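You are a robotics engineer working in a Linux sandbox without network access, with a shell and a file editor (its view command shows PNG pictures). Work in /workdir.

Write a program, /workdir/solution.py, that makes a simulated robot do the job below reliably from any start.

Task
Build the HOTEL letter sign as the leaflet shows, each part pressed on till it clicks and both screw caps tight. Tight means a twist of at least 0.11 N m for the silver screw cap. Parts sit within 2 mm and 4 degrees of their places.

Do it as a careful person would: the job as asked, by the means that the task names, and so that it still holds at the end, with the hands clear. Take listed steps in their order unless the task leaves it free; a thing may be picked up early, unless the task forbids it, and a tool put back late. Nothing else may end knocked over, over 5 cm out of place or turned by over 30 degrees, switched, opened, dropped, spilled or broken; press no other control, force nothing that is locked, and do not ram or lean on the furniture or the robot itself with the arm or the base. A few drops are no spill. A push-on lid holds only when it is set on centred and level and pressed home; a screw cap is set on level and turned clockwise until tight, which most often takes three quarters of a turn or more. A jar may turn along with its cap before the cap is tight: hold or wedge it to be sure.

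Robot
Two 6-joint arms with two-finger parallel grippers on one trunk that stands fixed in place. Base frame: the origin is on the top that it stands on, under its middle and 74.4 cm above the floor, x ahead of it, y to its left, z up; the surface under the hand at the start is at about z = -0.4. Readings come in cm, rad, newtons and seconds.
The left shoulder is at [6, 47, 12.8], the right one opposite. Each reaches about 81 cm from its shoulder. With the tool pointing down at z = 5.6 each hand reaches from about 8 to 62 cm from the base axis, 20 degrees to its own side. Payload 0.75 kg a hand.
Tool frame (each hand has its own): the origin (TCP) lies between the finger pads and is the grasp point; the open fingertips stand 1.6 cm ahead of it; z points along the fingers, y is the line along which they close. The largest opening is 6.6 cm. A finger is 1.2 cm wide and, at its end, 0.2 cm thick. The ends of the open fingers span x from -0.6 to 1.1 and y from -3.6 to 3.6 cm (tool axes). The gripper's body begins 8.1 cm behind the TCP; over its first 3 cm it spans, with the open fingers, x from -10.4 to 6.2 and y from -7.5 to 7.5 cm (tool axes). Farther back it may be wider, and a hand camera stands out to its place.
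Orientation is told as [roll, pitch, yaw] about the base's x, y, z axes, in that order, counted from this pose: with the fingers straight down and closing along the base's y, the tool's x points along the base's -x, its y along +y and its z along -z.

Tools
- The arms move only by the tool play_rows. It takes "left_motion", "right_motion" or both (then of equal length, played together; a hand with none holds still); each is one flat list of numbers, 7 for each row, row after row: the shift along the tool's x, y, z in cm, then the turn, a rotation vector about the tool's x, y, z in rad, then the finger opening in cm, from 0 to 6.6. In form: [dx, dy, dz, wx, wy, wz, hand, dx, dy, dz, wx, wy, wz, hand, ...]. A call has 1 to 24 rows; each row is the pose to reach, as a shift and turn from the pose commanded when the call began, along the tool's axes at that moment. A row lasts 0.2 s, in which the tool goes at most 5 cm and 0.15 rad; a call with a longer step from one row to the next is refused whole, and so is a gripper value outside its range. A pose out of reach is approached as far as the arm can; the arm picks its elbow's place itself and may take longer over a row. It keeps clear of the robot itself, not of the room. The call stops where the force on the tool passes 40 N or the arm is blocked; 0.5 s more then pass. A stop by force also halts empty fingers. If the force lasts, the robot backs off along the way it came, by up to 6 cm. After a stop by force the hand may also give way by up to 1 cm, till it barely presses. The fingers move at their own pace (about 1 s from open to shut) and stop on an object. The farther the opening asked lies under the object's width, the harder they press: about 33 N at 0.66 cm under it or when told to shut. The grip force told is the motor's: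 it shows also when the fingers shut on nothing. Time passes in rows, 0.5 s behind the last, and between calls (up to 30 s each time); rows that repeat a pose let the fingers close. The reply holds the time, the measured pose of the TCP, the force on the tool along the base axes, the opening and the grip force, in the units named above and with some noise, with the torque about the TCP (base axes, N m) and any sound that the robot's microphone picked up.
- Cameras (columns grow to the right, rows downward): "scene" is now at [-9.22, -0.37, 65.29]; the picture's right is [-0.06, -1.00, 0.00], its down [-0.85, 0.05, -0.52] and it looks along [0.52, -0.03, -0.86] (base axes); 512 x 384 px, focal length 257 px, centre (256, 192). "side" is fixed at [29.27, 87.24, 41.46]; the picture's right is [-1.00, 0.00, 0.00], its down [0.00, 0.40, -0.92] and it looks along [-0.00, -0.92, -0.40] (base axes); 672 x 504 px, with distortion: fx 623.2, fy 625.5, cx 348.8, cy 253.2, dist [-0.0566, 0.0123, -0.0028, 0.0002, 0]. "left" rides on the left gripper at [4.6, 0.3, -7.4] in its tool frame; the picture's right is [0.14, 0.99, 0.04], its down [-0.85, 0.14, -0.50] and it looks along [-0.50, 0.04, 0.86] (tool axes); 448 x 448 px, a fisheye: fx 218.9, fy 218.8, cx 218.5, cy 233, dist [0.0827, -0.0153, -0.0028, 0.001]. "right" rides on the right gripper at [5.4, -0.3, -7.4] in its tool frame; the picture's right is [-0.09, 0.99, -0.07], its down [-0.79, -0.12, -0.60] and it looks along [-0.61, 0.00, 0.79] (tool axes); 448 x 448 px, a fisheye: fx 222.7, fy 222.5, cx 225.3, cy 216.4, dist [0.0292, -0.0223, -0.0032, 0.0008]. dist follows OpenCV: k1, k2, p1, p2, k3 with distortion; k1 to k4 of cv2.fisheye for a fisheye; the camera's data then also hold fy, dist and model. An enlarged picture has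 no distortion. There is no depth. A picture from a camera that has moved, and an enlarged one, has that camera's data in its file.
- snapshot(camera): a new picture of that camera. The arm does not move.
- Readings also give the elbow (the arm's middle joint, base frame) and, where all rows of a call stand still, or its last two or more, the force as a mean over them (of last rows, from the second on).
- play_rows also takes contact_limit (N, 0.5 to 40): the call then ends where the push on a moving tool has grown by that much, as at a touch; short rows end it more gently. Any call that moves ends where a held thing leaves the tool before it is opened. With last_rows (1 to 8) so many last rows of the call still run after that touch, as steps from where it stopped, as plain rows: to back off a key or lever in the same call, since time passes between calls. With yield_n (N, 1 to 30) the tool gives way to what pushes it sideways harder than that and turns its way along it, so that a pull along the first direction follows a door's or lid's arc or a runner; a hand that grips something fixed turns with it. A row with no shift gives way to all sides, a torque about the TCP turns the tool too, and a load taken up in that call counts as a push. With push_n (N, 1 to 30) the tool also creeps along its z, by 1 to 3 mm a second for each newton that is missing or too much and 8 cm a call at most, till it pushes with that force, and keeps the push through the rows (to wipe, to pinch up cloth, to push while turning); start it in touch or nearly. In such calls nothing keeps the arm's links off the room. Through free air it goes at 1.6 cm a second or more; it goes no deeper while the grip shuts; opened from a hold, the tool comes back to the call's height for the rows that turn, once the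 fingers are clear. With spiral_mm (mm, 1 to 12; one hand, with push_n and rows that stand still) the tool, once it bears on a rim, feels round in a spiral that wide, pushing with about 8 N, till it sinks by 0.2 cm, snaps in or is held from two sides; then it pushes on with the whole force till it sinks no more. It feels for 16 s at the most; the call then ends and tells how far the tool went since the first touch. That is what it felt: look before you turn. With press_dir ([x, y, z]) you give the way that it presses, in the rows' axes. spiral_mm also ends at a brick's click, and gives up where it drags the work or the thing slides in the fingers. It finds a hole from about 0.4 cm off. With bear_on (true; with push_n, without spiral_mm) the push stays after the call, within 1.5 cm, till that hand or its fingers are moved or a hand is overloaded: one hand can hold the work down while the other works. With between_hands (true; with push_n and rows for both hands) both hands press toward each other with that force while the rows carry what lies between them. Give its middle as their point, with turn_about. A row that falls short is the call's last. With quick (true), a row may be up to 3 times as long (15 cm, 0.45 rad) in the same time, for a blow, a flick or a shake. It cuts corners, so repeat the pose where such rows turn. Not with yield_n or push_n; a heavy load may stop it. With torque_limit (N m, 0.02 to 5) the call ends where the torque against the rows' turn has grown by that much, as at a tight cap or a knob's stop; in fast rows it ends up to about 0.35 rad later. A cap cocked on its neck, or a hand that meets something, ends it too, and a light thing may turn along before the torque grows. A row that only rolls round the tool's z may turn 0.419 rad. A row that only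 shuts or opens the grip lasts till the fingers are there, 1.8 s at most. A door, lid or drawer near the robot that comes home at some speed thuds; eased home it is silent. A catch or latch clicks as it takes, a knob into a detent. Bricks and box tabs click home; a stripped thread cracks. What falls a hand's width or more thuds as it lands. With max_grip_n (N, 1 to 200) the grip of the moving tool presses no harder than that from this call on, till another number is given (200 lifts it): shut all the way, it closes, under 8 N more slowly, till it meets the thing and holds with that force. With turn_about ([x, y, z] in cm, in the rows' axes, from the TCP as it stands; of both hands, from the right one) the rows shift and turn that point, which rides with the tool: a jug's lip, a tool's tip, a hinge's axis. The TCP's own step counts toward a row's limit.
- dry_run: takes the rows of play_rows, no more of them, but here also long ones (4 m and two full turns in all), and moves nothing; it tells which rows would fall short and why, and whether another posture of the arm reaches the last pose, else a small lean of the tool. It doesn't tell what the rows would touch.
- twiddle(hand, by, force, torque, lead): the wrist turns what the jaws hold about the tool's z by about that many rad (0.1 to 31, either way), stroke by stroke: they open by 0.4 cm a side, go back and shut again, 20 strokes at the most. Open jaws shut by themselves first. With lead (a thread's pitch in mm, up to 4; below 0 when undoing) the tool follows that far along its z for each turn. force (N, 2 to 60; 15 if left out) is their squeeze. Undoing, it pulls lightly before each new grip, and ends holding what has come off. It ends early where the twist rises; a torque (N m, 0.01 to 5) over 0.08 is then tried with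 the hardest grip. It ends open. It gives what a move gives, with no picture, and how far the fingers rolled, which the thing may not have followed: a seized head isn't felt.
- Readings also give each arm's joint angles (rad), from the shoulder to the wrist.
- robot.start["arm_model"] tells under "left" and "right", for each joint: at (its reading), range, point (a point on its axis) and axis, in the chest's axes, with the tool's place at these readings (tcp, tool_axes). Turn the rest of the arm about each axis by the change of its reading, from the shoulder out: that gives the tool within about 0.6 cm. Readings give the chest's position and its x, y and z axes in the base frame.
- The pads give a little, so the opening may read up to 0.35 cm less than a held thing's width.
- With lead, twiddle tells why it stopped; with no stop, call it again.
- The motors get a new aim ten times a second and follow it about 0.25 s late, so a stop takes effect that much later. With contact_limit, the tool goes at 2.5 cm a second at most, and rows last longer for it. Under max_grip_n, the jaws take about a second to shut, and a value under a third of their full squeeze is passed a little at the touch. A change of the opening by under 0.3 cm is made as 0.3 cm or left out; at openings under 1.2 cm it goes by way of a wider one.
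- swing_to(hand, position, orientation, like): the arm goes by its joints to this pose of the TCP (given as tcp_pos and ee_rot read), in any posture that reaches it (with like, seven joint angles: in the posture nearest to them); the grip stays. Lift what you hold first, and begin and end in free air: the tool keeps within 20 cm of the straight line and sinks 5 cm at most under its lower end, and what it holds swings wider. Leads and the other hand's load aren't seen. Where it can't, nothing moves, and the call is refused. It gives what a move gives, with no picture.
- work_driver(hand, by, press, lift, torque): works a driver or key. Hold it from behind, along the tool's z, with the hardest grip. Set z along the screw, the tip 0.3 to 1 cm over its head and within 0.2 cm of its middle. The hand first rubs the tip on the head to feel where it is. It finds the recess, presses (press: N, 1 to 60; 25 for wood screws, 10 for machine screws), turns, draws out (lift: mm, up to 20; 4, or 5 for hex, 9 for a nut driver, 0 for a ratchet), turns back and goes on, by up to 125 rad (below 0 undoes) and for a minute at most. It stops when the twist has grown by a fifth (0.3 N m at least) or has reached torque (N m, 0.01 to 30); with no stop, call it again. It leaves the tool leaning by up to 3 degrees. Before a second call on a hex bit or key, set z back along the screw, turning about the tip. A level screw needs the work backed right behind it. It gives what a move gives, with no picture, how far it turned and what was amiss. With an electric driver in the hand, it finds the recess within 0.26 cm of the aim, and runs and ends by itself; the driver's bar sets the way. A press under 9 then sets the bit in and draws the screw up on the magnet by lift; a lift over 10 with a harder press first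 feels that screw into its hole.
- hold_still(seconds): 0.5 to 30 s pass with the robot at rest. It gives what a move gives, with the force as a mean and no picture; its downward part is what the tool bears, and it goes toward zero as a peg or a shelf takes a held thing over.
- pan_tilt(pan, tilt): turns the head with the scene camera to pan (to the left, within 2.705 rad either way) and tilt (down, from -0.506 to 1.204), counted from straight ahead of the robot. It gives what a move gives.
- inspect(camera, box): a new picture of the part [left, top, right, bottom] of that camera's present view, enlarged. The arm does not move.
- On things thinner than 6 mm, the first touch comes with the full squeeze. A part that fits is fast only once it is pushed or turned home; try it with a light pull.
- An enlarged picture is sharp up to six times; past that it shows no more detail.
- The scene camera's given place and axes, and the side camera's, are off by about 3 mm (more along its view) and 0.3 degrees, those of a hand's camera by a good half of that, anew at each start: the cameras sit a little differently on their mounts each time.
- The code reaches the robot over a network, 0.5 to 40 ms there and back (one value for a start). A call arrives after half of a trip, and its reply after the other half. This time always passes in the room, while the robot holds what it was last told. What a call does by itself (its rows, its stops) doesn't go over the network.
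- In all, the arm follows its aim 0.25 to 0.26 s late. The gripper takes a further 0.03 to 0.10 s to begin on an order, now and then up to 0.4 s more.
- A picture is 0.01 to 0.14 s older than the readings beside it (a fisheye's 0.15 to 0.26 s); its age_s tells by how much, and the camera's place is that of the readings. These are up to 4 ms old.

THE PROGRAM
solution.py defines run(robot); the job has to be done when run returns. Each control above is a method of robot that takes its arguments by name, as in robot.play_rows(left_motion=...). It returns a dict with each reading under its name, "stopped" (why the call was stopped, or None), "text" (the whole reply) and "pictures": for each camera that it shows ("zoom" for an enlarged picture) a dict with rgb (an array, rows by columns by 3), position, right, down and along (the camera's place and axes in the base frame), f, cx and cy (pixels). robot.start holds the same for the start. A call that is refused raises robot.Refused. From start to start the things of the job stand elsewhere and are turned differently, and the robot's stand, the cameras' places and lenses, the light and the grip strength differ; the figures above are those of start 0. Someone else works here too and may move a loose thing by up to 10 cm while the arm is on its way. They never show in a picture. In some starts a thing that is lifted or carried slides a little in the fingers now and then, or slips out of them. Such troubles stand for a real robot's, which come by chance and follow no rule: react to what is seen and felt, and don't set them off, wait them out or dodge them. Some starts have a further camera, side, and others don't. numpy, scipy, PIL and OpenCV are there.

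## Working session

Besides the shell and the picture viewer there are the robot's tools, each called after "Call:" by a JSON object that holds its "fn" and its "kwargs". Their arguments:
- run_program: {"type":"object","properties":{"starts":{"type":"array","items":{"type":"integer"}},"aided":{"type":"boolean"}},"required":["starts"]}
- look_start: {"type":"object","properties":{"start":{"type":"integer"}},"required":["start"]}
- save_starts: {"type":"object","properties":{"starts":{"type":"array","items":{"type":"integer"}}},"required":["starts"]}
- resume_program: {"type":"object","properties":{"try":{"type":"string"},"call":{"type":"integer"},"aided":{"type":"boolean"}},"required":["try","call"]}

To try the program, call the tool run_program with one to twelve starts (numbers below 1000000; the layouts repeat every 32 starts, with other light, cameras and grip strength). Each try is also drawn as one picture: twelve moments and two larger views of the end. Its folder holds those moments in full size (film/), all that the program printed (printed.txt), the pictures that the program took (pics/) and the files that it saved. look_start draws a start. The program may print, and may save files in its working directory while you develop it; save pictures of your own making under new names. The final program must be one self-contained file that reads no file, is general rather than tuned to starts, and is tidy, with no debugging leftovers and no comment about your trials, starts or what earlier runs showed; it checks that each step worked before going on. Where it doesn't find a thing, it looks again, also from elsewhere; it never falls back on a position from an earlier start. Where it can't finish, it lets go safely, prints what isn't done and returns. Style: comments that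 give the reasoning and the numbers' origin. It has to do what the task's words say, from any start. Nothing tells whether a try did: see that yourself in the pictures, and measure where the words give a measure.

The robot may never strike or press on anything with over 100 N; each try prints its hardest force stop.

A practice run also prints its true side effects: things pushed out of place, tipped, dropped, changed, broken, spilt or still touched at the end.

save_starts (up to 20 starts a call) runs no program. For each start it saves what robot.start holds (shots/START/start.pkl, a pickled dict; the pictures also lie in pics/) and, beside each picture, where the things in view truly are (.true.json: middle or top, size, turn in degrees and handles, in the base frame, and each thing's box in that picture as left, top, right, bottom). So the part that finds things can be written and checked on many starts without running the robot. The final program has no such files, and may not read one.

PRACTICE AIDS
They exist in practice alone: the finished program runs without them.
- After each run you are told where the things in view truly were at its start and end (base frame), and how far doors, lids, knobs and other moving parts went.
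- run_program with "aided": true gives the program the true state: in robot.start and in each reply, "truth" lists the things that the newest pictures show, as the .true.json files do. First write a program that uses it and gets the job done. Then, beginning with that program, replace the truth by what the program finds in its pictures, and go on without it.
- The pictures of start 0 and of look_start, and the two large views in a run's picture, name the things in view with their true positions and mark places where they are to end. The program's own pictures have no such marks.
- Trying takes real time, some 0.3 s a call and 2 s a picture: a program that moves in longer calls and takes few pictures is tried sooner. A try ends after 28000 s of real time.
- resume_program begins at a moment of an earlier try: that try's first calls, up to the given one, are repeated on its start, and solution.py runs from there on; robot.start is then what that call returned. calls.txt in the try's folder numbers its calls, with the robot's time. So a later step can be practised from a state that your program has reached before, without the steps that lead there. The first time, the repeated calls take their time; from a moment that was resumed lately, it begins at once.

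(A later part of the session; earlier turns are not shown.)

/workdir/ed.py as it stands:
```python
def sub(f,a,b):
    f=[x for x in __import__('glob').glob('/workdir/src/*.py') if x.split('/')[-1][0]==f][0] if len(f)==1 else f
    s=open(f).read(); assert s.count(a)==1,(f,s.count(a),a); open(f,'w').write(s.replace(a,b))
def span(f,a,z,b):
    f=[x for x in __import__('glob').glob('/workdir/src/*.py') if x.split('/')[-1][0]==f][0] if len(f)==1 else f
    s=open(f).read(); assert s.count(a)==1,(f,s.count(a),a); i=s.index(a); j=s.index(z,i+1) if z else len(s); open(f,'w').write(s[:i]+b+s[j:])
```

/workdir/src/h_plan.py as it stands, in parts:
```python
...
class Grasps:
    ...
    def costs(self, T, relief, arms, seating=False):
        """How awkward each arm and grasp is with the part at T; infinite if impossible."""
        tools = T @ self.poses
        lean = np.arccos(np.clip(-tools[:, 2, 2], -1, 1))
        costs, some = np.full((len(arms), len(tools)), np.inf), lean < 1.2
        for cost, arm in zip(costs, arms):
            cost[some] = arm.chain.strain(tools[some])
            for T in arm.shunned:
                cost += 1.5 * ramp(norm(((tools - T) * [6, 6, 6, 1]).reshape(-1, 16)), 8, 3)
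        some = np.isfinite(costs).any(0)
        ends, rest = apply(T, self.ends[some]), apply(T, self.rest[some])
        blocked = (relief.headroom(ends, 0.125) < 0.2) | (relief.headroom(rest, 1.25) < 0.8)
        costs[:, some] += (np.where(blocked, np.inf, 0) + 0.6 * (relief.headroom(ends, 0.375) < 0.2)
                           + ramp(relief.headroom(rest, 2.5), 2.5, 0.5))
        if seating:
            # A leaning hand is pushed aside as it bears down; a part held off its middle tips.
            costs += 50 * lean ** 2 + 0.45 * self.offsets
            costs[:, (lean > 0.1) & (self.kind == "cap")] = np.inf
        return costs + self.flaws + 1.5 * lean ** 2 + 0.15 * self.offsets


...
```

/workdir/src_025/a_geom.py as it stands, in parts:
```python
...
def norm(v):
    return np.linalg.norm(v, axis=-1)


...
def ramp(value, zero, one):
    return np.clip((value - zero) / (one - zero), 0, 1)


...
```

```bash
cd /workdir && cat x/hooks.py; cat seg ms; ./seg 029_start71 380 470 | cut -c1-220 | head -80
```

```text
import time, pickle, traceback
np.set_printoptions(precision=2,suppress=True,linewidth=200)
LOG=open('log.txt','w'); ST=dict(t=0,n=0,w=time.time(),fits=[],tw=[])
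def log(*a): _print('%4d'%ST['t'],*a,file=LOG,flush=True)
_print=print
def print(*a):
    log('MISHAP' if a[0].startswith('Try') else 'END',*a[a[0].startswith('Try'):])
    if a[0].startswith('Try'):
        if 'v' in ST and 'b' in ST: ST['v'].T=ST['vT']; dump(ST['v'],ST['b'].bench.things(),'mishap')
    else: _print(*a)
def dump(view,bodies,name):
    k=2 if view.rgb.shape[0]<500 else 1
    im=cv2.resize(view.rgb*(.7+.3*view.usable[...,None]),None,fx=k,fy=k,interpolation=cv2.INTER_CUBIC).clip(0,255).astype('u1')
    for u in (view.project(visible_edges(view,bodies,spacing=5)[0])+.5)*k-.5:
        if 0<=u[0]<im.shape[1]-1 and 0<=u[1]<im.shape[0]-1: im[int(u[1]):int(u[1])+2,int(u[0]):int(u[0])+2]=(255,0,0)
    cv2.imwrite('%03d%s.jpg'%(ST['n'],name),im[...,::-1],[1,85])
def keep(s,view,name):
    v=dict(vars(view)); v['rgb']=np.uint8(v['rgb']); [v.pop(k,0) for k in('field','fit')]
    pickle.dump((v,s.plate.T,s.scale,s.grey,np.packbits(np.uint8(s.cluttered)),[[(p.kind,p.letter,p.T) for p in L] for L in(s.loose,s.seated)]),open(name+'.pkl','wb'))
def hook(cls,name,before=None,after=None):
    f=getattr(cls,name)
    def g(self,*a,**k):
        c=before(self,*a,**k) if before else None
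        try: r=f(self,*a,**k)
        except Mishap:
            if name in('stands_out','check_hold','take','hand_over'): after(self,None,c,*a,**k)
            raise
        if after: after(self,r,c,*a,**k)
        return r
    setattr(cls,name,g)
_fb=fit_body
def fit_body(*a):
    f=_fb(*a); ST['fits'].append(f); return f
FIT=lambda:'/'.join('%.2f'%f.score for f in ST['fits'][-2:])
def _note(s,r,c,reply):
    ST['t']=reply['t']
    if reply.get('heard') or reply['stopped']: log('   HEARD' ,reply.get('heard'),reply['stopped'],s.force)
    ST['tw'].append(s.torque[2])
hook(Arm,'note',after=_note)
hook(Fitter,'__init__',lambda s,*a:ST.update(b=s))
def _look(s,v,c,*a): ST['n']+=1; ST['v']=v; ST['vT']=v.T; ST['fits']=[]; ST['l']='#%d look %.2f/%d %s'%(ST['n'],v.fit.score,v.fit.count,v.surprise[:3])
hook(Arm,'look',after=_look)
def _again(s,r,c,view,part):
    if view.fisheye is not None:
        log('  ',ST['l'],'part %.2f'%r[1],gap(part.T,r[0].T),r[0].tops if part.kind=='module' else ''); dump(view,s.things(part)+[r[0],s.mat],'sight')
        keep(s,view,'%03d'%ST['n'])
hook(Bench,'find_again',after=_again)
def _hold(s,r,c):
    log('  ',ST['l'],'hold',FIT(),gap(c,s.arm.hold),'w %.2f'%s.arm.width); v=ST['v']; v.T=s.arm.calibration.poses(s.arm.q)[1]; dump(v,s.bench.things(),'hold')
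hook(Fitter,'check_hold',lambda s:s.arm.hold,_hold)
LEAN=lambda T:int(round(180-np.degrees(tilt_of(T))))
hook(Fitter,'take',lambda s,m:log('MOVE',m.part.kind,m.part.letter,m.arm.name,m.part.T[:3,3],'->',m.target[:3,3],'seat' if m.last else 'stage','lean',LEAN(m.part.T@m.grasp),LEAN(m.target@m.grasp),'w %.2f cost %.1f wall %d'%(m.width,m.cost,time.time()-ST['w'])),
     lambda s,r,c,m:log('  ',ST['l'],'took',r,FIT(),'w %.2f'%m.arm.width,'miss',gap(m.part.T@m.grasp,m.arm.T)[:3]))
hook(Fitter,'insert',lambda s,seat:ST.update(seat=seat))
def OFF():
    b=ST.get('b'); return gap(np.eye(4),inv(ST['seat'])@b.arm.T@b.arm.hold) if 'seat' in ST and b.arm and b.arm.held and norm((b.arm.held.T-ST['seat'])[:3,3])<4 else ''
hook(Arm,'lower',lambda s,d,f:OFF(),lambda s,r,c,d,f:log('   lower',c,OFF(),s.force))
hook(Arm,'push',None,lambda s,r,c,f,a:log('   push %d'%norm(np.array(f))[-1],OFF(),apply(s.T,TIP),s.force))
hook(Arm,'release',lambda s,r=0:r==1.5 and log('   TWIST',np.array(ST['tw'][-12:]),'w %.2f'%s.width))
hook(Fitter,'seen_in_seat',None,lambda s,r,c,p:(log('  ',ST['l'],'STANDS',FIT(),gap(np.eye(4),inv(p.T)@ST['fits'][-1].T)),dump(ST['v'],s.bench.things(),'seated')))
hook(Fitter,'calibrate',None,lambda s,r,c,a:log('calibrated',s.arm.name,ST['l']))
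def _search(s,r,c,view,keys=KINDS):
    if keys==KINDS: ST['n']+=1; log('#%d SURVEY missing'%ST['n'],s.missing(),'scale %.3f'%s.scale,s.plate.T[:3,3]); dump(view,s.things(),'survey'); keep(s,view,'%03ds'%ST['n'])
hook(Bench,'search',None,_search)
hook(Fitter,'hand_over',None,lambda s,r,c,p,m:(log('  ',ST['l'],'HANDED',FIT(),'w %.2f'%m.arm.width,m.arm.held and gap(inv(m.grasp),m.arm.hold)),dump(ST['v'],s.bench.things(),'hand')))
def peek(b,point,half=12,cam='scene'):
    v=View(b.robot.start['pictures'][cam]); v.T=b.camera if cam=='scene' else v.T
    u=v.project(np.array(point)); r=half*v.f[0]/norm(point-v.T[:3,3])
    im=b.robot.inspect(camera=cam,box=[float(x) for x in (u[0]-r,u[1]-.75*r,u[0]+r,u[1]+.75*r)])['pictures']['zoom']['rgb']
    ST['n']+=1; cv2.imwrite('%03dpeek.jpg'%ST['n'],np.uint8(im)[...,::-1]); log('   #%d peek'%ST['n'])
SET=open('settle.txt','w')
hook(Arm,'settle',lambda s,T,*a,**k:ST.update(goal=s.calibration.angles(T),att=0,desc=int('give_up' in k)),lambda s,r,c,*a,**k:(ST.pop('goal'),r>.35 and log('   settle off %.2f'%r)))
def _play(s,r,c,*a,**k):
    if 'goal' in ST: _print(ST['t'],int(s.name=='left'),ST['desc'],ST['att'],*ST['goal'],*(s.aim-s.aim_for(ST['goal'])),*(s.q-ST['goal']),file=SET,flush=True); ST['att']+=1
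hook(Arm,'play',None,_play)
_run=run
def run(robot):
    try: _run(robot)
    except Exception: log(traceback.format_exc()); _print('CRASH')
#!/bin/bash
# seg RUN t0 t1 [regex]
/workdir/lg $1 "${4:-.}" | awk -v a=$2 -v b=$3 '$1>=a && $1<=b' | cut -c1-${W:-135}
#!/bin/bash
# ms RUN: mishap summary per start
for d in /workdir/runs/$1_*; do echo -n "${d##*start}: "; grep -E 'MISHAP|Traceback' $d/log.txt | sed -E 's/^ *([0-9]+) MISHAP (the )?(part )?/\1 /; s/stopped in row [0-9]+ \(([lr])[a-z]+ hand\): the /\1:/; s/force on the tool passed its limit at //; s/[;(].*//' | head -${N:-9} | cut -c1-30 | tr '\n' '|'; echo; done
 386 lower [-.18 -.03 1.02 0 0 0] [.02 .05 .16 .01 -.02 -0] [.4 .1 2.4]
 389 #42 look .93/412 [-.03 .02 -.06] STANDS .96 [.05 .02 .11 0 -0 0]
 394 lower [-1.3 2.6 8.3]
 395 HEARD snap None [1.6 -.5 18.5]
 395 push 18 [29.52 13.66 3.65] [1.6 -.5 18.5]
 397 push 0 [29.52 13.72 3.65] [0 -1.3 .3]
 398 #43 look .94/354 [.03 -.02 .01] STANDS .97 [.01 .02 .01 0 -0 .02]
 398 MOVE block O left [41.98 16.15 1.52] -> [29.8 6.07 2.57] seat lean 0 0 w 5.43 cost .2 wall 659
 401 #44 look .73/432 [-.04 .03 -0] part .98 [.03 .04 -.01 -0 0 0] 
 408 #45 look .90/426 [-0 -.07 .11] took True .99 w 5.26 miss [-.04 .1 -.09]
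 410 #46 look .94/634 [.03 -.08 .11] hold .98 [-.06 0 -.03 0 0 0] w 5.26
 413 #47 look .95/555 [-.05 .05 -.2] hold .98 [0 0 -0 -0 -0 -0] w 5.26
 422 lower [.11 -0 .87 0 -0 0] [0 .06 .12 .01 -.01 .01] [-.5 2.1 1]
 426 #48 look .94/666 [.01 .02 -.02] STANDS .99 [.03 .06 .14 0 -0 .01]
 431 lower [-1.9 3.1 6.6]
 432 push 18 [29.86 6.08 3.78] [1.9 .1 17.6]
 433 HEARD snap None [1.6 .4 24.9]
 433 push 24 [29.82 6.07 3.71] [1.6 .4 24.9]
 434 push 0 [29.85 6.1 3.71] [.1 -.7 .7]
 435 #49 look .94/600 [0 -.03 -.01] STANDS .98 [0 .03 .01 0 0 .02]
 435 MOVE block E right [41.1 -1.8 1.52] -> [30.35 -9.05 2.57] seat lean 0 0 w 4.85 cost .7 wall 713
 446 #50 look .82/846 [-.07 -.06 -.05] part .00 [-.75 .37 0 -0 -0 .01] 
 446 #50 look .82/846 [-.07 -.06 -.05] took None .31/0.32 w 6.60 miss [.07 .05 5.6]
 446 MISHAP the part isn't where it was
 455 #51 SURVEY missing [] scale .970 [28.74 -1.55 1.5]
 455 MISHAP there is no way to grasp the block
 455 #52 SURVEY missing [] scale .970 [28.75 -1.55 1.49]
 455 MISHAP there is no way to grasp the block
 455 #53 SURVEY missing [] scale .970 [28.75 -1.55 1.49]
 455 MISHAP there is no way to grasp the block
 455 #54 SURVEY missing [('block' 'T')] scale .970 [28.75 -1.55 1.48]
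 455 MISHAP there is no way to grasp the block
 455 #55 SURVEY missing [('block' 'T') ('block' 'E')] scale .970 [28.75 -1.55 1.48]
 455 MISHAP there is no way to grasp the block
 455 #56 SURVEY missing [('block' 'T') ('block' 'E')] scale .970 [28.75 -1.55 1.48]
 455 MISHAP there is no way to grasp the block
 455 #57 SURVEY missing [('block' 'T') ('block' 'E')] scale .970 [28.75 -1.55 1.48]
 455 MISHAP there is no way to grasp the block
 455 #58 SURVEY missing [('block' 'T') ('block' 'E')] scale .970 [28.75 -1.55 1.48]
 455 MISHAP there is no way to grasp the block
 455 #59 SURVEY missing [('block' 'T') ('block' 'E') ('block' 'L')] scale .970 [28.75 -1.55 1.48]
 455 #60 SURVEY missing [('block' 'E') ('block' 'L')] scale .970 [28.75 -1.55 1.48]
```

```bash
cd /workdir && ./seg 029_start71 455 2000 | cut -c1-200 | tail -40; ls runs/029_start71 | tail -50 | tr '\n' ' '; cat crop; cat crop2
```

```text
 741 #81 SURVEY missing [('block' 'T') ('block' 'E')] scale .970 [28.76 -1.55 1.48]
 741 MISHAP there is no way to grasp the block
 741 #82 SURVEY missing [('block' 'T') ('block' 'E')] scale .970 [28.76 -1.55 1.48]
 741 MISHAP there is no way to grasp the block
 741 #83 SURVEY missing [('block' 'T') ('block' 'E')] scale .970 [28.76 -1.55 1.48]
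 741 MISHAP there is no way to grasp the block
 741 #84 SURVEY missing [('block' 'T') ('block' 'E')] scale .970 [28.76 -1.55 1.48]
 741 MISHAP there is no way to grasp the block
 741 #85 SURVEY missing [('block' 'T') ('block' 'E') ('block' 'L')] scale .970 [28.76 -1.55 1.48]
 741 #86 SURVEY missing [('block' 'T') ('block' 'E') ('block' 'L')] scale .970 [28.76 -1.55 1.48]
 956 #88 SURVEY missing [('block' 'T') ('block' 'E') ('block' 'L')] scale .970 [28.76 -1.55 1.48]
 967 #89 look .91/724 [-.04 0 -.06] part .44 [-.02 -.07 -.53 -.16 .06 .03] 
 967 #89 look .91/724 [-.04 0 -.06] part .62 [-.03 .15 .12 .13 .06 -0] 
 967 #89 look .91/724 [-.04 0 -.06] part .35 [-.43 -.2 -.08 -.14 -.03 .02] 
 967 #89 look .91/724 [-.04 0 -.06] part .59 [-.68 .03 -.96 -.79 -.83 .25] 
 967 #89 look .91/724 [-.04 0 -.06] part .68 [-0 .01 0 -0 -0 0] 
 967 #89 look .91/724 [-.04 0 -.06] part .65 [-.04 .07 -.2 .09 .09 0] 
 967 #90 SURVEY missing [('block' 'E') ('block' 'L')] scale .970 [28.76 -1.55 1.48]
 989 #92 SURVEY missing [('block' 'E') ('block' 'L')] scale .970 [28.76 -1.55 1.48]
 997 #94 SURVEY missing [('block' 'E') ('block' 'L')] scale .970 [28.76 -1.55 1.48]
1011 #96 SURVEY missing [('block' 'E') ('block' 'L')] scale .970 [28.76 -1.55 1.48]
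1020 #97 look .87/1022 [.06 .08 -.1] part .53 [0 -0 0 0 -0 -0] 
1020 #98 SURVEY missing [('block' 'E')] scale .970 [28.76 -1.55 1.48]
1032 #100 SURVEY missing [('block' 'E')] scale .970 [28.76 -1.55 1.48]
1038 #102 SURVEY missing [('block' 'E')] scale .970 [28.76 -1.55 1.48]
1038 MISHAP a part is nowhere to be seen
1048 #103 SURVEY missing [] scale .970 [28.76 -1.55 1.48]
1048 MISHAP there is no way to grasp the block
1048 #104 SURVEY missing [] scale .970 [28.76 -1.55 1.48]
1048 MISHAP there is no way to grasp the block
1048 #105 SURVEY missing [] scale .970 [28.76 -1.55 1.48]
1048 MISHAP there is no way to grasp the block
1048 #106 SURVEY missing [('block' 'E')] scale .970 [28.76 -1.55 1.48]
1048 MISHAP there is no way to grasp the block
1048 #107 SURVEY missing [('block' 'T') ('block' 'E')] scale .970 [28.76 -1.55 1.48]
1048 MISHAP there is no way to grasp the block
1048 #108 SURVEY missing [('block' 'T') ('block' 'E')] scale .970 [28.76 -1.55 1.48]
1048 MISHAP there is no way to grasp the block
1048 #109 SURVEY missing [('block' 'T') ('block' 'E')] scale .970 [28.76 -1.55 1.47]
1048 END Not done: block 3 block 4 block 5 face 1 face 2 face 3 face 4 face 5 bar 1 cap 1 cap 2
086survey.jpg 088s.pkl 088survey.jpg 089.pkl 089sight.jpg 090s.pkl 090survey.jpg 092s.pkl 092survey.jpg 094s.pkl 094survey.jpg 096s.pkl 096survey.jpg 097.pkl 097sight.jpg 098s.pkl 098survey.jpg 100s.pkl 100survey.jpg 102mishap.jpg 102s.pkl 102survey.jpg 103mishap.jpg 103s.pkl 103survey.jpg 104mishap.jpg 104s.pkl 104survey.jpg 105mishap.jpg 105s.pkl 105survey.jpg 106mishap.jpg 106s.pkl 106survey.jpg 107mishap.jpg 107s.pkl 107survey.jpg 108mishap.jpg 108s.pkl 108survey.jpg 109s.pkl 109survey.jpg calls.txt film film.png log.txt pics printed.txt settle.txt solution.py #!/usr/bin/env python3
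# crop RUN n n n ... : montage of the middles of dumped hand views
import sys,glob,cv2,numpy as np
sys.path.insert(0,'/workdir'); from mont import mont
ims=[]
for a in sys.argv[1:]:
    if '_' in a: d=a; continue
    f=glob.glob('/workdir/runs/%s/%03d*.jpg'%(d,int(a)))[0]; im=cv2.imread(f)[...,::-1]
    im=np.ascontiguousarray(im[170:630,220:680]); cv2.putText(im,f.split('/')[-1][:-4],(3,16),0,.6,(0,255,0),2); ims.append(im)
mont(ims,'/workdir/v/a.png',3 if len(ims)<7 else 4,1 if len(ims)<7 else .75)
#!/usr/bin/env python3
# crop2 RUN n n n ... : tight crops round the fingertips
import sys,glob,cv2,numpy as np
sys.path.insert(0,'/workdir'); from mont import mont
ims=[]
for a in sys.argv[1:]:
    if '_' in a: d=a; continue
    f=glob.glob('/workdir/runs/%s/%03d*.jpg'%(d,int(a)))[0]; im=cv2.imread(f)[...,::-1]
    im=np.ascontiguousarray(im[230:510,320:580]); cv2.putText(im,f.split('/')[-1][:-4],(3,16),0,.6,(0,255,0),2); ims.append(im)
mont(ims,'/workdir/v/a.png',5,1)
```

View /workdir/runs/029_start71/050sight.jpg

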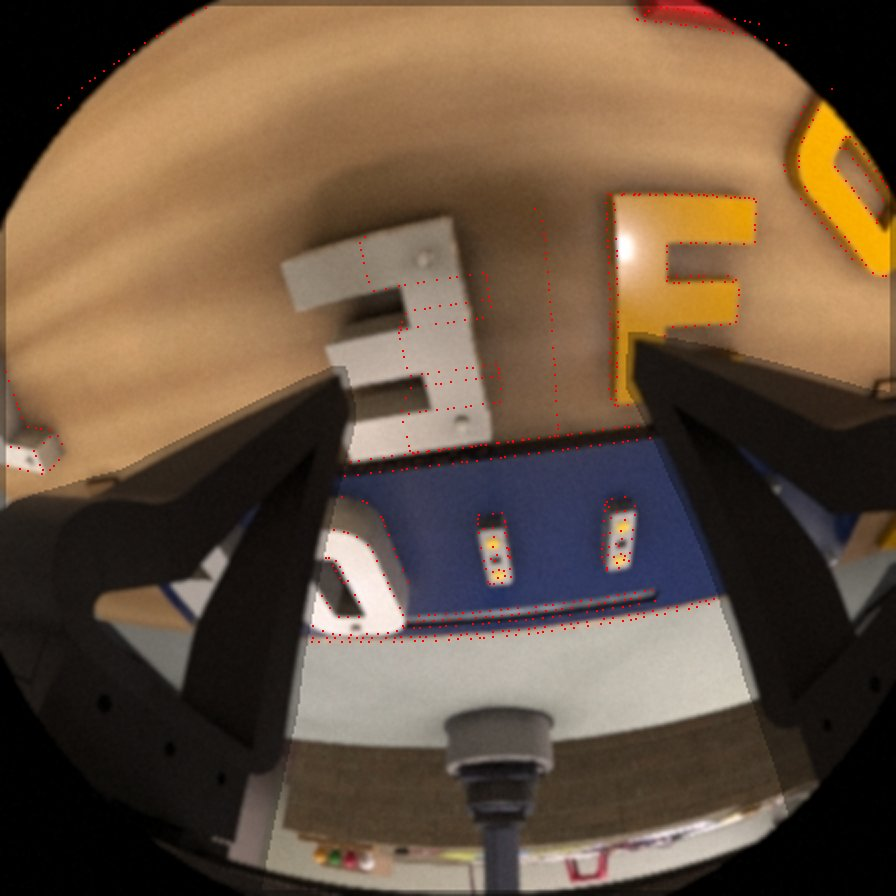

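```bash
cd /workdir && python3 - <<'E'
from ed import *
sub('h','''            for T in arm.shunned:
                cost += 1.5 * ramp(norm(((tools - T) * [6, 6, 6, 1]).reshape(-1, 16)), 8, 3)''','''            for shunned in arm.shunned:
                cost += 1.5 * ramp(norm(((tools - shunned) * [6, 6, 6, 1]).reshape(-1, 16)), 8, 3)''')
E
./seg 029_start72 395 442 | cut -c1-200; echo; ./seg 029_start87 960 1300 | cut -c1-200 | head -80
```

```text
 397 #51 look .91/697 [.12 -.01 -.03] hold .94 [-0 -0 -.01 0 0 0] w 1.70
 404 lower [-0 .02 .97 -0 0 -0] [.03 .1 .29 -.01 .01 -0] [.7 -.5 1.4]
 412 #52 look .93/1002 [.02 -0 -.06] STANDS 1.00 [-.02 -.02 .11 0 -0 -0]
 417 lower [-4.4 3.7 12]
 419 HEARD snap None [0 1.8 19.7]
 419 push 18 [31.73 19 3.68] [0 1.8 19.7]
 420 push 0 [31.73 19.01 3.69] [0 0 3.2]
 421 #53 look .92/1011 [-.02 .03 -.01] STANDS 1.00 [0 -.01 -0 -0 -0 -0]
 421 MOVE block E left [44.68 43.57 1.52] -> [31.02 11.41 2.57] seat lean 0 0 w 4.87 cost .3 wall 691
 425 #54 look .86/369 [.05 .02 -.02] part .94 [.06 .04 .01 0 -0 -.01] 
 432 #55 look .87/250 [.02 .08 -.01] took True .95 w 4.74 miss [-.03 -.04 -.14]
 435 HEARD None stopped in row 8 (left hand): the held thing left the tool; the commanded pose is now the measured one [-.2 .1 .4]
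 435 MISHAP stopped in row 8 (left hand): the held thing left the tool; the commanded pose is now the measured one
 441 #56 SURVEY missing [] scale .974 [30.38 19.08 1.5]
 441 MISHAP there is no way to grasp the block
 441 #57 SURVEY missing [] scale .974 [30.38 19.08 1.5]
 441 MISHAP there is no way to grasp the block
 441 #58 SURVEY missing [] scale .974 [30.38 19.08 1.51]
 441 MISHAP there is no way to grasp the block
 441 #59 SURVEY missing [('block' 'L')] scale .974 [30.38 19.08 1.51]
 441 MISHAP there is no way to grasp the block
 441 #60 SURVEY missing [('block' 'L')] scale .974 [30.38 19.08 1.51]
 441 MISHAP there is no way to grasp the block
 441 #61 SURVEY missing [('block' 'E')] scale .974 [30.38 19.08 1.51]
 441 MISHAP there is no way to grasp the block
 441 #62 SURVEY missing [('block' 'L')] scale .974 [30.38 19.08 1.51]
 441 MISHAP there is no way to grasp the block
 441 #63 SURVEY missing [('block' 'E')] scale .974 [30.38 19.08 1.51]
 441 MISHAP there is no way to grasp the block
 441 #64 SURVEY missing [('block' 'E') ('block' 'L')] scale .974 [30.38 19.08 1.51]
 441 #65 SURVEY missing [('block' 'E') ('block' 'L')] scale .974 [30.38 19.08 1.51]

 964 #108 look .79/370 [.16 -.02 -.13] part .96 [-.13 .08 .1 .03 0 0] 
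 976 #109 look .73/333 [.06 .04 .04] took True .87 w 5.34 miss [-.13 .1 -.01]
 978 #110 look .91/250 [-.12 -.03 -.11] hold .89 [-.13 -.02 .15 .04 -0 0] w 5.34
 983 lower [-1.5 -.6 4.4]
 986 MOVE face H left [37.15 1.76 .91] -> [26.74 15.04 4.14] seat lean 0 0 w 5.47 cost .2 wall 1548
 996 #111 look .89/481 [.01 .04 .04] part .91 [-.02 -.04 .01 -0 0 .01] 
1003 #112 look .91/282 [-0 .01 -.16] took True .97 w 5.34 miss [-.09 .13 -.09]
1006 #113 look .95/758 [.04 .01 -.06] hold .96 [.06 -.01 .04 0 .01 -0] w 5.34
1009 #114 look .93/592 [-.03 -.01 -.02] hold .93 [-0 0 -0 -0 -0 -0] w 5.34
1016 lower [-.09 -.09 .63 -0 -0 0] [-.04 -.06 .08 .01 -.01 -0] [-1.1 3.7 9.4]
1020 #115 look .90/854 [.03 .02 .01] STANDS .93 [.03 -.01 .14 .02 .01 0]
1025 lower [-2.6 4.1 12.4]
1026 push 18 [26.68 15.05 4.8] [1.7 -1.9 17]
1027 HEARD snap None [.6 1 21.3]
1027 push 24 [26.64 15.06 4.72] [.6 1 21.3]
1029 push 0 [26.63 15.1 4.74] [.3 -.6 0]
1030 MOVE bar right [48.3 -14.77 1.27] -> [20.91 -.31 1.88] seat lean 0 0 w 1.17 cost 3.9 wall 1602
1038 #116 look .90/240 [-.13 -.12 -.07] part .00 [.57 -.16 0 -0 -0 -0] 
1038 #116 look .90/240 [-.13 -.12 -.07] took None .55/0.38 w 6.59 miss [-.18 -.3 4.88]
1038 MISHAP the part isn't where it was
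1046 #117 SURVEY missing [] scale .977 [25.61 -.22 1.49]
1046 MOVE bar right [47.23 -21.44 1.27] -> [14.62 -6.45 .42] stage lean 0 0 w 1.17 cost .7 wall 1623
1052 #118 look .90/196 [-.04 -.05 -.12] part .85 [.11 .2 -0 -0 0 -0] 
1063 #119 look .92/146 [.06 .03 -.03] took True .74 w 1.04 miss [.04 .06 -.05]
1067 #120 look .91/523 [-.01 -.02 -.1] hold .64/0.94 [-.48 0 .85 0 -.03 -.01] w 1.04
1072 lower [.1 -2.9 1.5]
1075 MOVE bar right [14.43 -6.64 .42] -> [47.84 -13.29 1.26] stage lean 0 0 w 1.17 cost .7 wall 1655
1077 #121 look .88/716 [-0 .01 -.04] part .84 [.04 -.56 .02 0 -0 0] 
1077 #121 look .88/716 [-0 .01 -.04] took False .84/0.56 w 6.59 miss [-.03 .68 4.12]
1077 MOVE bar left [14.47 -7.2 .44] -> [28.34 26.79 1.26] stage lean 0 0 w 1.17 cost .8 wall 1661
1088 #122 look .92/564 [-.01 .05 -.05] part .89 [-.02 -.13 -0 -0 0 -0] 
1095 #123 look .91/362 [0 -.02 .03] took True .87 w 1.04 miss [.09 .03 -.08]
1099 #124 look .92/365 [-.06 .04 -.1] hold .80/0.91 [-.23 .01 .93 0 .07 -0] w 1.04
1104 lower [-.8 1.2 .3]
1106 MOVE bar left [28.08 26.99 1.26] -> [37.76 6.95 1.26] stage lean 0 0 w 1.17 cost .8 wall 1692
1109 #125 look .86/508 [.02 .01 -0] part .85 [-.14 -.09 .02 0 -0 -.01] 
1116 #126 look .85/372 [-.01 -.01 -.03] took True .75 w 1.04 miss [.03 .05 -.11]
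1120 #127 look .95/456 [.07 .07 -.04] hold .87 [.22 -0 .02 .01 .02 0] w 1.04
1125 lower [-2.4 3.5 5.2]
1128 MOVE bar left [37.7 6.99 1.26] -> [27.45 34.34 1.26] stage lean 0 0 w 1.17 cost .8 wall 1719
1130 #128 look .91/766 [-.02 .02 -.05] part .90 [.04 -.11 .02 0 0 .01] 
1141 #129 look .94/433 [-.01 .01 -.05] took True .86 w 1.04 miss [-.04 -.11 .11]
1145 #130 look .93/278 [.04 -.1 .16] hold .79/0.96 [.11 .01 1.1 0 .07 -0] w 1.04
1150 lower [-1.4 1.2 2]
1152 MOVE bar left [27.15 34.54 1.26] -> [38.59 1.52 1.26] stage lean 0 0 w 1.17 cost .8 wall 1746
1159 #131 look .91/179 [.06 .05 -.13] part .79 [-.06 -.01 .02 0 0 -0] 
1166 #132 look .93/147 [0 .02 -.03] took True .80 w 1.04 miss [-.05 -.02 -.03]
1170 #133 look .93/389 [.01 .07 -.12] hold .91 [.18 -0 .02 .01 -0 0] w 1.04
1175 lower [.7 1.1 7.6]
1177 MOVE bar right [38.52 1.53 1.26] -> [36.76 -24.11 1.26] stage lean 10 10 w 1.17 cost .8 wall 1775
1187 #134 look .83/652 [-.03 -.07 -.04] part .80 [.09 -.13 .02 -0 0 0] 
1197 #135 look .80/291 [-.02 .1 -.07] took True .77 w 1.04 miss [-.08 -.05 .01]
1200 #136 look .88/190 [.08 .14 -.04] hold .73/0.92 [-.69 .01 .94 .01 -.01 -0] w 1.04
1205 lower [-1.6 -.1 1.1]
1207 MOVE bar right [36.49 -24.41 1.26] -> [12.75 -4.9 .42] stage lean 0 0 w 1.17 cost .8 wall 1806
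1209 #137 look .90/360 [-.17 0 -.07] part .22 [-.64 -.43 .94 .11 .24 -.02] 
1209 #137 look .90/360 [-.17 0 -.07] took None .58/0.54 w 6.59 miss [-.31 -.45 4.58]
1209 MISHAP the part isn't where it was
1215 #138 SURVEY missing [] scale .977 [25.61 -.22 1.48]
1215 MOVE bar right [35.64 -25.26 1.27] -> [8.12 -10.74 .42] stage lean 0 0 w 1.17 cost 1.7 wall 1820
1221 #139 look .88/365 [-.02 .02 .12] part .85 [.22 .18 -0 0 0 -.01] 
1228 #140 look .91/221 [.08 -.01 -.05] took True .77 w 1.04 miss [-0 .08 -.03]
1232 #141 look .91/328 [.18 -.14 .11] hold .65/0.90 [-.05 .01 .86 0 .03 -0] w 1.04
1237 lower [-.5 -1.7 1.1]
1240 MOVE bar right [8.1 -10.97 .42] -> [44.8 -15.2 1.26] stage lean 0 0 w 1.17 cost .8 wall 1847
1243 #142 look .89/637 [.06 .05 .13] part .88 [-.16 -.03 .02 0 -0 .01] 
1250 #143 look .91/372 [.12 .01 .05] took True .80 w 1.04 miss [-.05 -.11 .01]
1256 #144 look .73/181 [0 -.04 -.07] hold .85/0.95 [.04 -.02 .8 -0 .06 -.01] w 1.04
1261 lower [-2 -.7 1.5]
1263 MOVE bar right [44.64 -15.28 1.26] -> [12.74 -20.32 .42] stage lean 0 0 w 1.17 cost .8 wall 1871
1266 #145 look .80/291 [.08 -.03 0] part .85 [.1 -.04 .02 -0 -0 0] 
1277 #146 look .71/166 [-.08 -.02 .01] took True .81 w 1.04 miss [.08 -.04 .15]
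1283 #147 look .89/319 [.05 -.01 -.01] hold .68/0.95 [-.57 -0 .79 0 -.04 0] w 1.04
1288 lower [-.3 .5 1.4]
1290 MOVE bar right [12.7 -20.46 .42] -> [41.26 -17.28 1.26] stage lean 0 0 w 1.17 cost .8 wall 1898
1293 #148 look .86/242 [.03 .04 -.09] part .90 [.19 -.42 .02 0 -0 0] 
1300 #149 look .90/209 [-.02 -.01 .03] took True .76 w 1.04 miss [-.03 -.05 -.01]
```

```bash
cd /workdir && ./seg 029_start85 800 940 | cut -c1-200; echo; ./seg 029_start70 480 560
```

```text
 801 #91 look .90/951 [-.01 -0 -.01] STANDS .97 [.01 .03 .1 -.01 -0 .01]
 806 lower [-3.1 -5.2 11.8]
 807 push 18 [26.77 -14.46 4.64] [-2.5 2.9 15.4]
 809 HEARD snap None [-2.2 2.5 23]
 809 push 24 [26.76 -14.51 4.57] [-2.2 2.5 23]
 810 push 0 [26.71 -14.53 4.59] [-.2 1.1 -.2]
 811 MOVE face L right [35.96 -40.23 .95] -> [26.82 -22.1 4.06] seat lean 0 0 w 1.80 cost 1.5 wall 1243
 814 #92 look .97/165 [-.22 -.05 .1] part .98 [-.11 .01 -0 -0 -0 .01] 
 821 #93 look .94/109 [.04 0 -.05] took True .98 w 1.69 miss [-.08 -.01 .11]
 824 #94 look .85/851 [.03 -.01 -.01] hold .97 [-.02 -.01 -0 0 0 0] w 1.69
 827 #95 look .86/845 [0 .02 -.01] hold .99 [-.01 -0 -0 .01 -0 0] w 1.69
 832 lower [-.03 .11 .63 0 -0 0] [.01 .04 .08 -.01 -.01 0] [-.8 .7 6.8]
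 838 #96 look .92/689 [.02 .03 .01] STANDS .97 [.05 .02 .16 0 .01 -0]
 843 lower [-5.5 -4 13.8]
 844 push 18 [26.42 -21.91 4.67] [-2.1 1 18.6]
 845 HEARD snap None [-2.7 2 22.4]
 845 push 24 [26.44 -21.95 4.59] [-2.7 2 22.4]
 847 push 0 [26.4 -21.94 4.62] [.6 .7 1.4]
 848 MOVE face H right [17.12 -37.56 .91] -> [38.48 1.26 .93] stage lean 26 20 w 1.80 cost 5.1 wall 1294
 851 #97 look .89/682 [-.05 .07 .12] part .97 [-.16 -.03 -.03 .01 0 -.02] 
 860 #98 look .85/430 [.02 .05 -.02] took True .99 w 1.69 miss [-.03 -.06 -.02]
 866 HEARD pop None [0 -.4 1.7]
 866 MISHAP a fitted part has come loose
 882 lower [-1.3 -2.8 5.9]
 891 #99 SURVEY missing [] scale .947 [25.22 -7.26 1.51]
 898 #100 look .82/1101 [.08 -.01 .03] STANDS .94 [-.01 -.05 .17 -0 .02 .01]
 907 lower [-5.5 -12.2 14.7]
 908 push 18 [26.4 .18 4.66] [-1.8 .9 22.6]
 909 push 24 [26.41 .17 4.66] [-2.4 -2 24.4]
 911 push 29 [26.41 .17 4.65] [-1.6 3.5 32]
 912 push 33 [26.41 .17 4.65] [-2 3 37]
 913 push 0 [26.31 -.06 4.7] [-.6 -.8 -.7]
 915 #101 look .80/986 [0 -.02 -.08] STANDS .92 [-0 -0 .11 -0 .02 .01]
 924 lower [-3.9 -7.5 14.2]
 926 push 18 [26.21 .22 4.6] [-.8 .7 18.6]
 927 push 24 [26.21 .23 4.59] [.2 5.1 27.8]
 928 push 29 [26.2 .22 4.58] [-1.4 3.3 29.9]
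 930 HEARD None stopped in row 4 (right hand): the force on the tool passed its limit at 41 N (the readings are from after the stop); t
 930 MISHAP stopped in row 4 (right hand): the force on the tool passed its limit at 41 N (the readings are from after the stop); the c
 937 #102 SURVEY missing [] scale .947 [25.23 -7.25 1.51]
 937 MISHAP the part has to come out again
 937 #103 SURVEY missing [] scale .947 [25.22 -7.25 1.52]
 937 MISHAP there is no way to grasp the block
 937 #104 SURVEY missing [('block' 'O')] scale .947 [25.22 -7.25 1.52]
 937 #105 SURVEY missing [('block' 'O')] scale .947 [25.22 -7.25 1.52]

 486 #49 look .90/450 [.01 .07 -.06] part .96 [.03 .06 .01 0 0 -0] 
 493 #50 look .84/319 [.04 .02 -.04] took True .97 w 5.46 miss [-.05 .04 -.08]
 497 #51 look .91/566 [-0 .1 -.06] hold .94 [.03 -.01 .03 -0 -.01 0] w 5.46
 502 #52 look .90/440 [.02 -.01 -.04] hold .97 [-0 -0 0 0 -0 0] w 5.46
 510 lower [.03 .06 .81 0 -0 0] [.07 .06 .12 0 -.01 0] [-.2 1.3 1.2]
 514 #53 look .92/597 [.01 .03 .02] STANDS .98 [.03 -.01 .12 .01 .01 .01]
 519 lower [-1.6 4.1 7.8]
 520 push 18 [28.38 2.64 3.81] [1.3 -3.6 18]
 522 HEARD snap pop None [1.8 -1.6 25.1]
 522 MISHAP a fitted part has come loose
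 523 HEARD snap None [-1 3.9 29.2]
 530 #54 SURVEY missing [] scale .993 [27.9 -5.3 1.51]
 530 MOVE block H left [40.92 4.44 1.52] -> [27.88 10.24 2.6] seat lean 0 0 w 5.56 cost .2 wall 929
 539 #55 look .92/1122 [.02 .05 -.05] part .94 [.04 .01 -.01 -0 -0 -0] 
 551 #56 look .93/929 [-.04 0 -.1] took True .97 w 5.46 miss [-.09 .16 .01]
 554 #57 look .90/510 [-.04 .03 -.01] hold .93 [.01 -.01 .07 -0 -0 -0] w 5.46
 559 #58 look .92/410 [-.02 0 -.03] hold .96 [-0 0 -0 -0 -0 0] w 5.46
```

```bash
cd /workdir && ./crop 029_start85 97 98 100 029_start87 120 124 127 && cat src/e_arm.py
```

```text
# A finger's cross-sections (x0, x1, inner y, outer y, z) in the tool's frame,
# y counted from half the opening; measured in the hand and side cameras'
# pictures. The fingers meet at their tips only.
FINGER = [(-0.15, 0.85, 0.0, 0.1, 1.55), (-0.7, 1.15, 0.15, 0.78, 0.05),
          (-1.82, 1.75, 0.46, 2.15, -3.0), (-2.4, 2.5, 0.6, 2.7, -4.6), (-2.4, 2.6, 0.6, 2.7, -8.1)]
TIP = np.array([0.35, 0.0, 1.55])                  # midway between the fingertips
WIDEST = 6.6
# Each joint sticks until its aim is about this far away (measured in small steps).
DEAD_BAND = np.array([0.008, 0.02, -0.02, 0.008, 0.008, 0.012])
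STIFFNESS = np.array([3440, 21200, 18200, 800, 2960, 800])  # N cm/rad, measured by pressing
ROUND = np.array([(np.cos(1.3 * i), np.sin(1.3 * i), 0) for i in range(18)])  # rows; a turn a second


def finger_corners(opening, side):
    """The corners of one finger's cross-sections, inner ones first."""
    return np.array([[(x, side * (opening / 2 + y), z) for y in (y0, y1) for x in (x0, x1)]
                     for x0, x1, y0, y1, z in FINGER])


def hand_points(opening):
    """Points on the last 4.5 cm of the fingers, and coarser ones on the rest of the hand."""
    ends, rest = [], []
    for side in (-1, 1):
        corners = finger_corners(opening, side)
        rings = np.hstack([corners, (corners[:, ::2] + corners[:, 1::2]) / 2])
        ends += [*np.linspace(rings[0], rings[1], 5)[:-1], *np.linspace(rings[1], rings[2], 5)]
        rest += list(corners[3:])
    # The body, as the task gives it, and the camera's housing.
    outline = np.array(rectangle(-2.1, 0, 8.3, 7.5))
    outline = np.linspace(outline, np.roll(outline, 1, 0), 9)[1:].reshape(-1, 2)
    rest += [np.insert(outline, 2, -8.1, 1), np.insert(outline[::2], 2, -14, 1),
             np.linspace((7.2, -2.4, -6.1), (7.2, 2.4, -6.1), 3)]
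    return np.vstack(ends), np.vstack(rest)


def backed(T, distance):
    return T @ pose((0, 0, -distance))


class Mishap(Exception):
    """Things are not as expected: time to let go, look over the bench and try anew."""


class Listener:
    """Passes calls on to the robot, and counts the catches heard to take and to come loose."""

    def __init__(self, robot):
        self.robot, self.start = robot, robot.start
        self.clicks = self.pops = 0

    def __getattr__(self, control):
        def call(**arguments):
            try:
                reply = getattr(self.robot, control)(**arguments)
            except self.robot.Refused as refusal:
                raise Mishap(str(refusal)) from refusal
            heard = str(reply.get("heard"))
            self.clicks += heard.count("snap") + heard.count("click")
            self.pops += heard.count("pop")
            return reply
        return call


class Arm:
    """Moves one arm, and knows where its tool truly is."""

    def __init__(self, robot, name):
        self.robot, self.name = robot, name
        start = robot.start
        self.chain = Chain(start["arm_model"][name], np.array(start["chest position"]))
        # Drawn in like this, it hides nothing from the scene camera.
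        self.rest = pose(self.chain.shoulder + (19, 0, 13), DOWN)
        self.calibrated, self.stops = False, 0     # stops: since it last was at rest
        self.shunned = []                          # poses at which something has just gone wrong
        self.held = self.hold = self.grip = None   # the part in hand, its pose there, its width
        self.note(robot.hold_still(seconds=0.5))
        self.aim, self.opening = self.q, min(self.width, WIDEST)
        mount = inv(self.chain.tool(self.q)) @ self.snapshot().T
        self.calibration = Calibration(self.chain, mount, np.array(start["pictures"]["scene"]["position"]))

    def note(self, reply):
        self.force, self.torque = (np.array(reply[self.name + key]) for key in ("_contact_force", "_ft_torque"))
        self.q = self.chain.angles(read_pose(reply, self.name))
        self.width = reply[self.name + "_gripper_width"]
        return reply

    @property
    def T(self):
        return self.calibration.poses(self.q)[0]

    def snapshot(self):
        return View(self.robot.snapshot(camera=self.name)["pictures"][self.name])

    def find_mount(self):
        """Corrects the camera's place on the hand by the outline of the open fingers."""
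        view = self.snapshot()
        view.T = self.calibration.mount
        lines = []
        for side in (-1, 1):
            tip, _, root = finger_corners(self.width, side)[:3]
            lines += [(tip[0], root[0], 20), (tip[3], root[3], 20), (tip[0], tip[1], 6)]
        points = np.vstack([a + np.linspace(0.12, 0.8, n)[:, None] * (b - a) for a, b, n in lines])
        tangents = np.vstack([[unit(b - a)] * n for a, b, n in lines])
        fit = match(view, np.eye(4), points, tangents, spread(0.2, 1e-4))
        if fit.score > 0.5:
            self.calibration.mount = inv(fit.T) @ view.T
        return fit.score > 0.5

    def picture(self):
        """A picture of the hand camera, without the fingers and the lens's black corners."""
        view = self.snapshot()
        view.T = self.calibration.mount
        view.usable[:] = 0
        cv2.circle(view.usable, np.int32(view.centre), int(1.2 * view.f[0]), 1, -1)
        for side in (-1, 1):
            corners = finger_corners(self.width, side)
            for a, b in zip(corners, corners[1:]):
                slices = view.project(np.linspace(a, b, 5))
                for pair in zip(slices, slices[1:]):
                    cv2.fillConvexPoly(view.usable, cv2.convexHull(np.int32(np.vstack(pair).round())), 0)
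        view.usable = cv2.erode(view.usable, np.ones((7, 7)), borderValue=0)
        view.T = self.calibration.poses(self.q)[1]
        return view

    def look(self, landmarks, others=()):
        """Takes a picture and finds the camera's pose from the things in it."""
        view = self.picture()
        view.T, covariance = self.calibration.expect(self.q)
        expected, origin = view.T, pose(view.T[:3, 3])
        T = origin
        for first in (True, False):
            points, tangents = visible_edges(view, landmarks, others)
            view.T, points = expected, points - origin[:3, 3]
            fit = (match(view, T, points, tangents, 2 * covariance) if first else
                   refine(view, points, tangents, T, origin, np.linalg.inv(2 * covariance), (3, 2, 2)))
            T = fit.T
            view.T = origin @ inv(T) @ expected
        view.fit, view.surprise = fit, gap(expected, view.T)
        if fit.score > 0.5:
            self.calibration.learn(self.q, view.T, fit.information / 2)
        else:
            view.T = expected
        return view

    def aim_for(self, q):
        """The aim that makes up for gravity's sag (fitted to the readings)."""
        upper, fore = np.sin(q[1]), np.sin(q[1] + q[2])
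        return q - np.array([0, 0.016 * upper + 0.011 * fore, 0.0087 * fore, 0, 0, 0])

    def swing(self, q):
        """Goes to an absolute pose, after which the robot's aim is known exactly."""
        T = self.chain.tool(self.aim_for(q))
        self.note(self.robot.swing_to(hand=self.name, position=T[:3, 3].tolist(),
                                      orientation=list(map(float, roll_pitch_yaw(T)))))
        self.aim = self.aim_for(q)

    def play(self, aims, opening=None, step=4.5):
        """Plays rows through these joint aims, with more between them where a step (cm) is too long."""
        self.opening = self.opening if opening is None else float(np.clip(opening, 0, WIDEST))
        path = []
        for a, b in zip([self.aim, *aims], aims):
            for n in itertools.count(int(abs(b - a).max() / 0.145) + 1):
                tools = [self.chain.tool(q) for q in np.linspace(a, b, n + 1)]
                sizes = norm(np.reshape(list(map(gap, tools, tools[1:])), (n, 2, 3)))
                if (sizes < (step, 0.145)).all():
                    break
            path += list(np.linspace(a, b, n + 1)[1:])
        for chunk in np.array_split(path, (len(path) + 23) // 24):
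            back = inv(self.chain.tool(self.aim))
            rows = [np.r_[gap(pose(), back @ self.chain.tool(aim)), self.opening] for aim in chunk]
            reply = self.note(self.robot.play_rows(**{self.name + "_motion": np.ravel(rows).tolist()}))
            if reply["stopped"] or "out of reach" in reply["text"]:
                self.aim = self.q                  # as the robot has it after a stop
                self.stops += 1
                if "left the tool" in reply["text"]:
                    self.held = None
                raise Mishap(reply["stopped"] or "out of reach")
            self.aim = chunk[-1]
            if self.robot.pops:
                raise Mishap("a fitted part has come loose")

    def go(self, poses, opening=None, step=2.0):
        aims = [self.aim_for(self.calibration.angles(T)) for T in poses]
        # The last row stands still: the hand camera's pictures are 0.25 s old.
        self.play(aims + aims[-1:], opening, step)

    def travel(self, goal, relief, load=(), opening=None):
        """Goes to a pose over all that is in the way: low with a load, in case it slips;
        without one high enough to clear a part that someone has moved there."""
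        points = np.vstack([*hand_points(self.width), *hand_points(opening or self.width), *load])
        start = self.T
        clearance = 1.6 if load or norm((goal - start)[:2, 3]) < 6 else 4
        for height in min(start[2, 3], goal[2, 3]) + np.arange(0, 25, 1.5):
            ends = [raised(T, max(0, height - T[2, 3])) for T in (start, goal)]
            path = np.linspace(*map(self.calibration.angles, ends), 40)
            poses = np.array([self.calibration.poses(q)[0] for q in path])
            room = relief.headroom(apply(poses, points), 1.25)
            if room.min() > clearance:
                break
        self.go([T for T, end in zip(ends, (start, goal)) if T[2, 3] > end[2, 3]] + [goal], opening, 4.0)

    def settle(self, T, within, tries, opening=None, give_up=np.inf):
        """Brings the tool to T, and tells how far off it is. The aim runs ahead by
        the joints' dead band, then swings through it and dies down, which leaves
        them near its middle; what remains is taken off the next try's aim."""
        q = self.calibration.angles(T)
        aim = self.aim_for(q)
        fading = np.array([1.5, -1.3, 1.1, -0.9, 0.7, -0.5, 0])[:, None]
        ahead = np.clip(3 * (q - self.q), -0.7 * abs(DEAD_BAND), 0.7 * abs(DEAD_BAND))
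        approach = list(np.linspace(self.aim_for(self.q), aim, 4)[[1, 2, 3, 3]] + ahead)
        for attempt in range(tries):
            self.play(approach + list(aim + fading * DEAD_BAND), opening)
            error = norm(gap(self.T, T) * [1, 1, 0.5, 3, 3, 6])
            if not within < error < give_up:
                break
            aim, approach = aim + (q - self.q) / (attempt + 1.5), []
        return error

    def tip_rates(self, q):
        return self.chain.jacobian(q, apply(self.chain.tool(q), TIP))

    def above(self, T, height):
        """The pose from which lower, along its arc about the shoulder, gets to T."""
        way = self.tip_rates(self.calibration.angles(T))[:3, 1]
        return pose(height * way / way[2]) @ T

    def lower(self, distance, force):
        """Lowers onto something by the shoulder alone: the other joints stay stuck,
        so nothing drifts sideways."""
        lever = -self.tip_rates(self.q)[2, 1]
        aim = self.aim.copy()
        aim[1] = self.aim_for(self.q)[1] + DEAD_BAND[1] + distance / lever + force * lever / STIFFNESS[1]
        self.play([*np.linspace(self.aim, aim, 7)[1:], aim])

    def push(self, forces, aim):
        """Plays rows that add these forces (N) at the fingertips to what the aim brings."""
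        self.play(list(aim + forces @ self.tip_rates(self.q)[:3] / STIFFNESS))

    def stir(self):
        """Pushes round and round with a growing force, while the wrist rolls to and fro by a degree."""
        forces = np.linspace([1], [3.3], len(ROUND)) * ROUND
        rolls = np.outer(0.03 * np.sin(0.8 * np.arange(len(ROUND))), np.eye(6)[5])
        self.push(np.pad(forces, ((0, 2), (0, 0))), self.aim + np.pad(rolls, ((0, 2), (0, 0))))

    def slide(self, shifts):
        """Pushes so that the fingertips, unless held up, make these level shifts."""
        rates = self.tip_rates(self.q)[:2]
        forces = np.array(shifts)[:, :2] @ np.linalg.inv(rates / STIFFNESS @ rates.T)
        self.push(np.insert(forces, 2, 0, 1), self.aim)

    def release(self, retreat=3.5):
        self.held = None
        self.play([self.aim] * 2, self.width + SLACK + 0.1)
        self.go([backed(self.T, retreat)])

    def offset_from(self, T):
        """How far the held part is from a pose."""
        return (self.T @ self.hold - T)[:3, 3]
```

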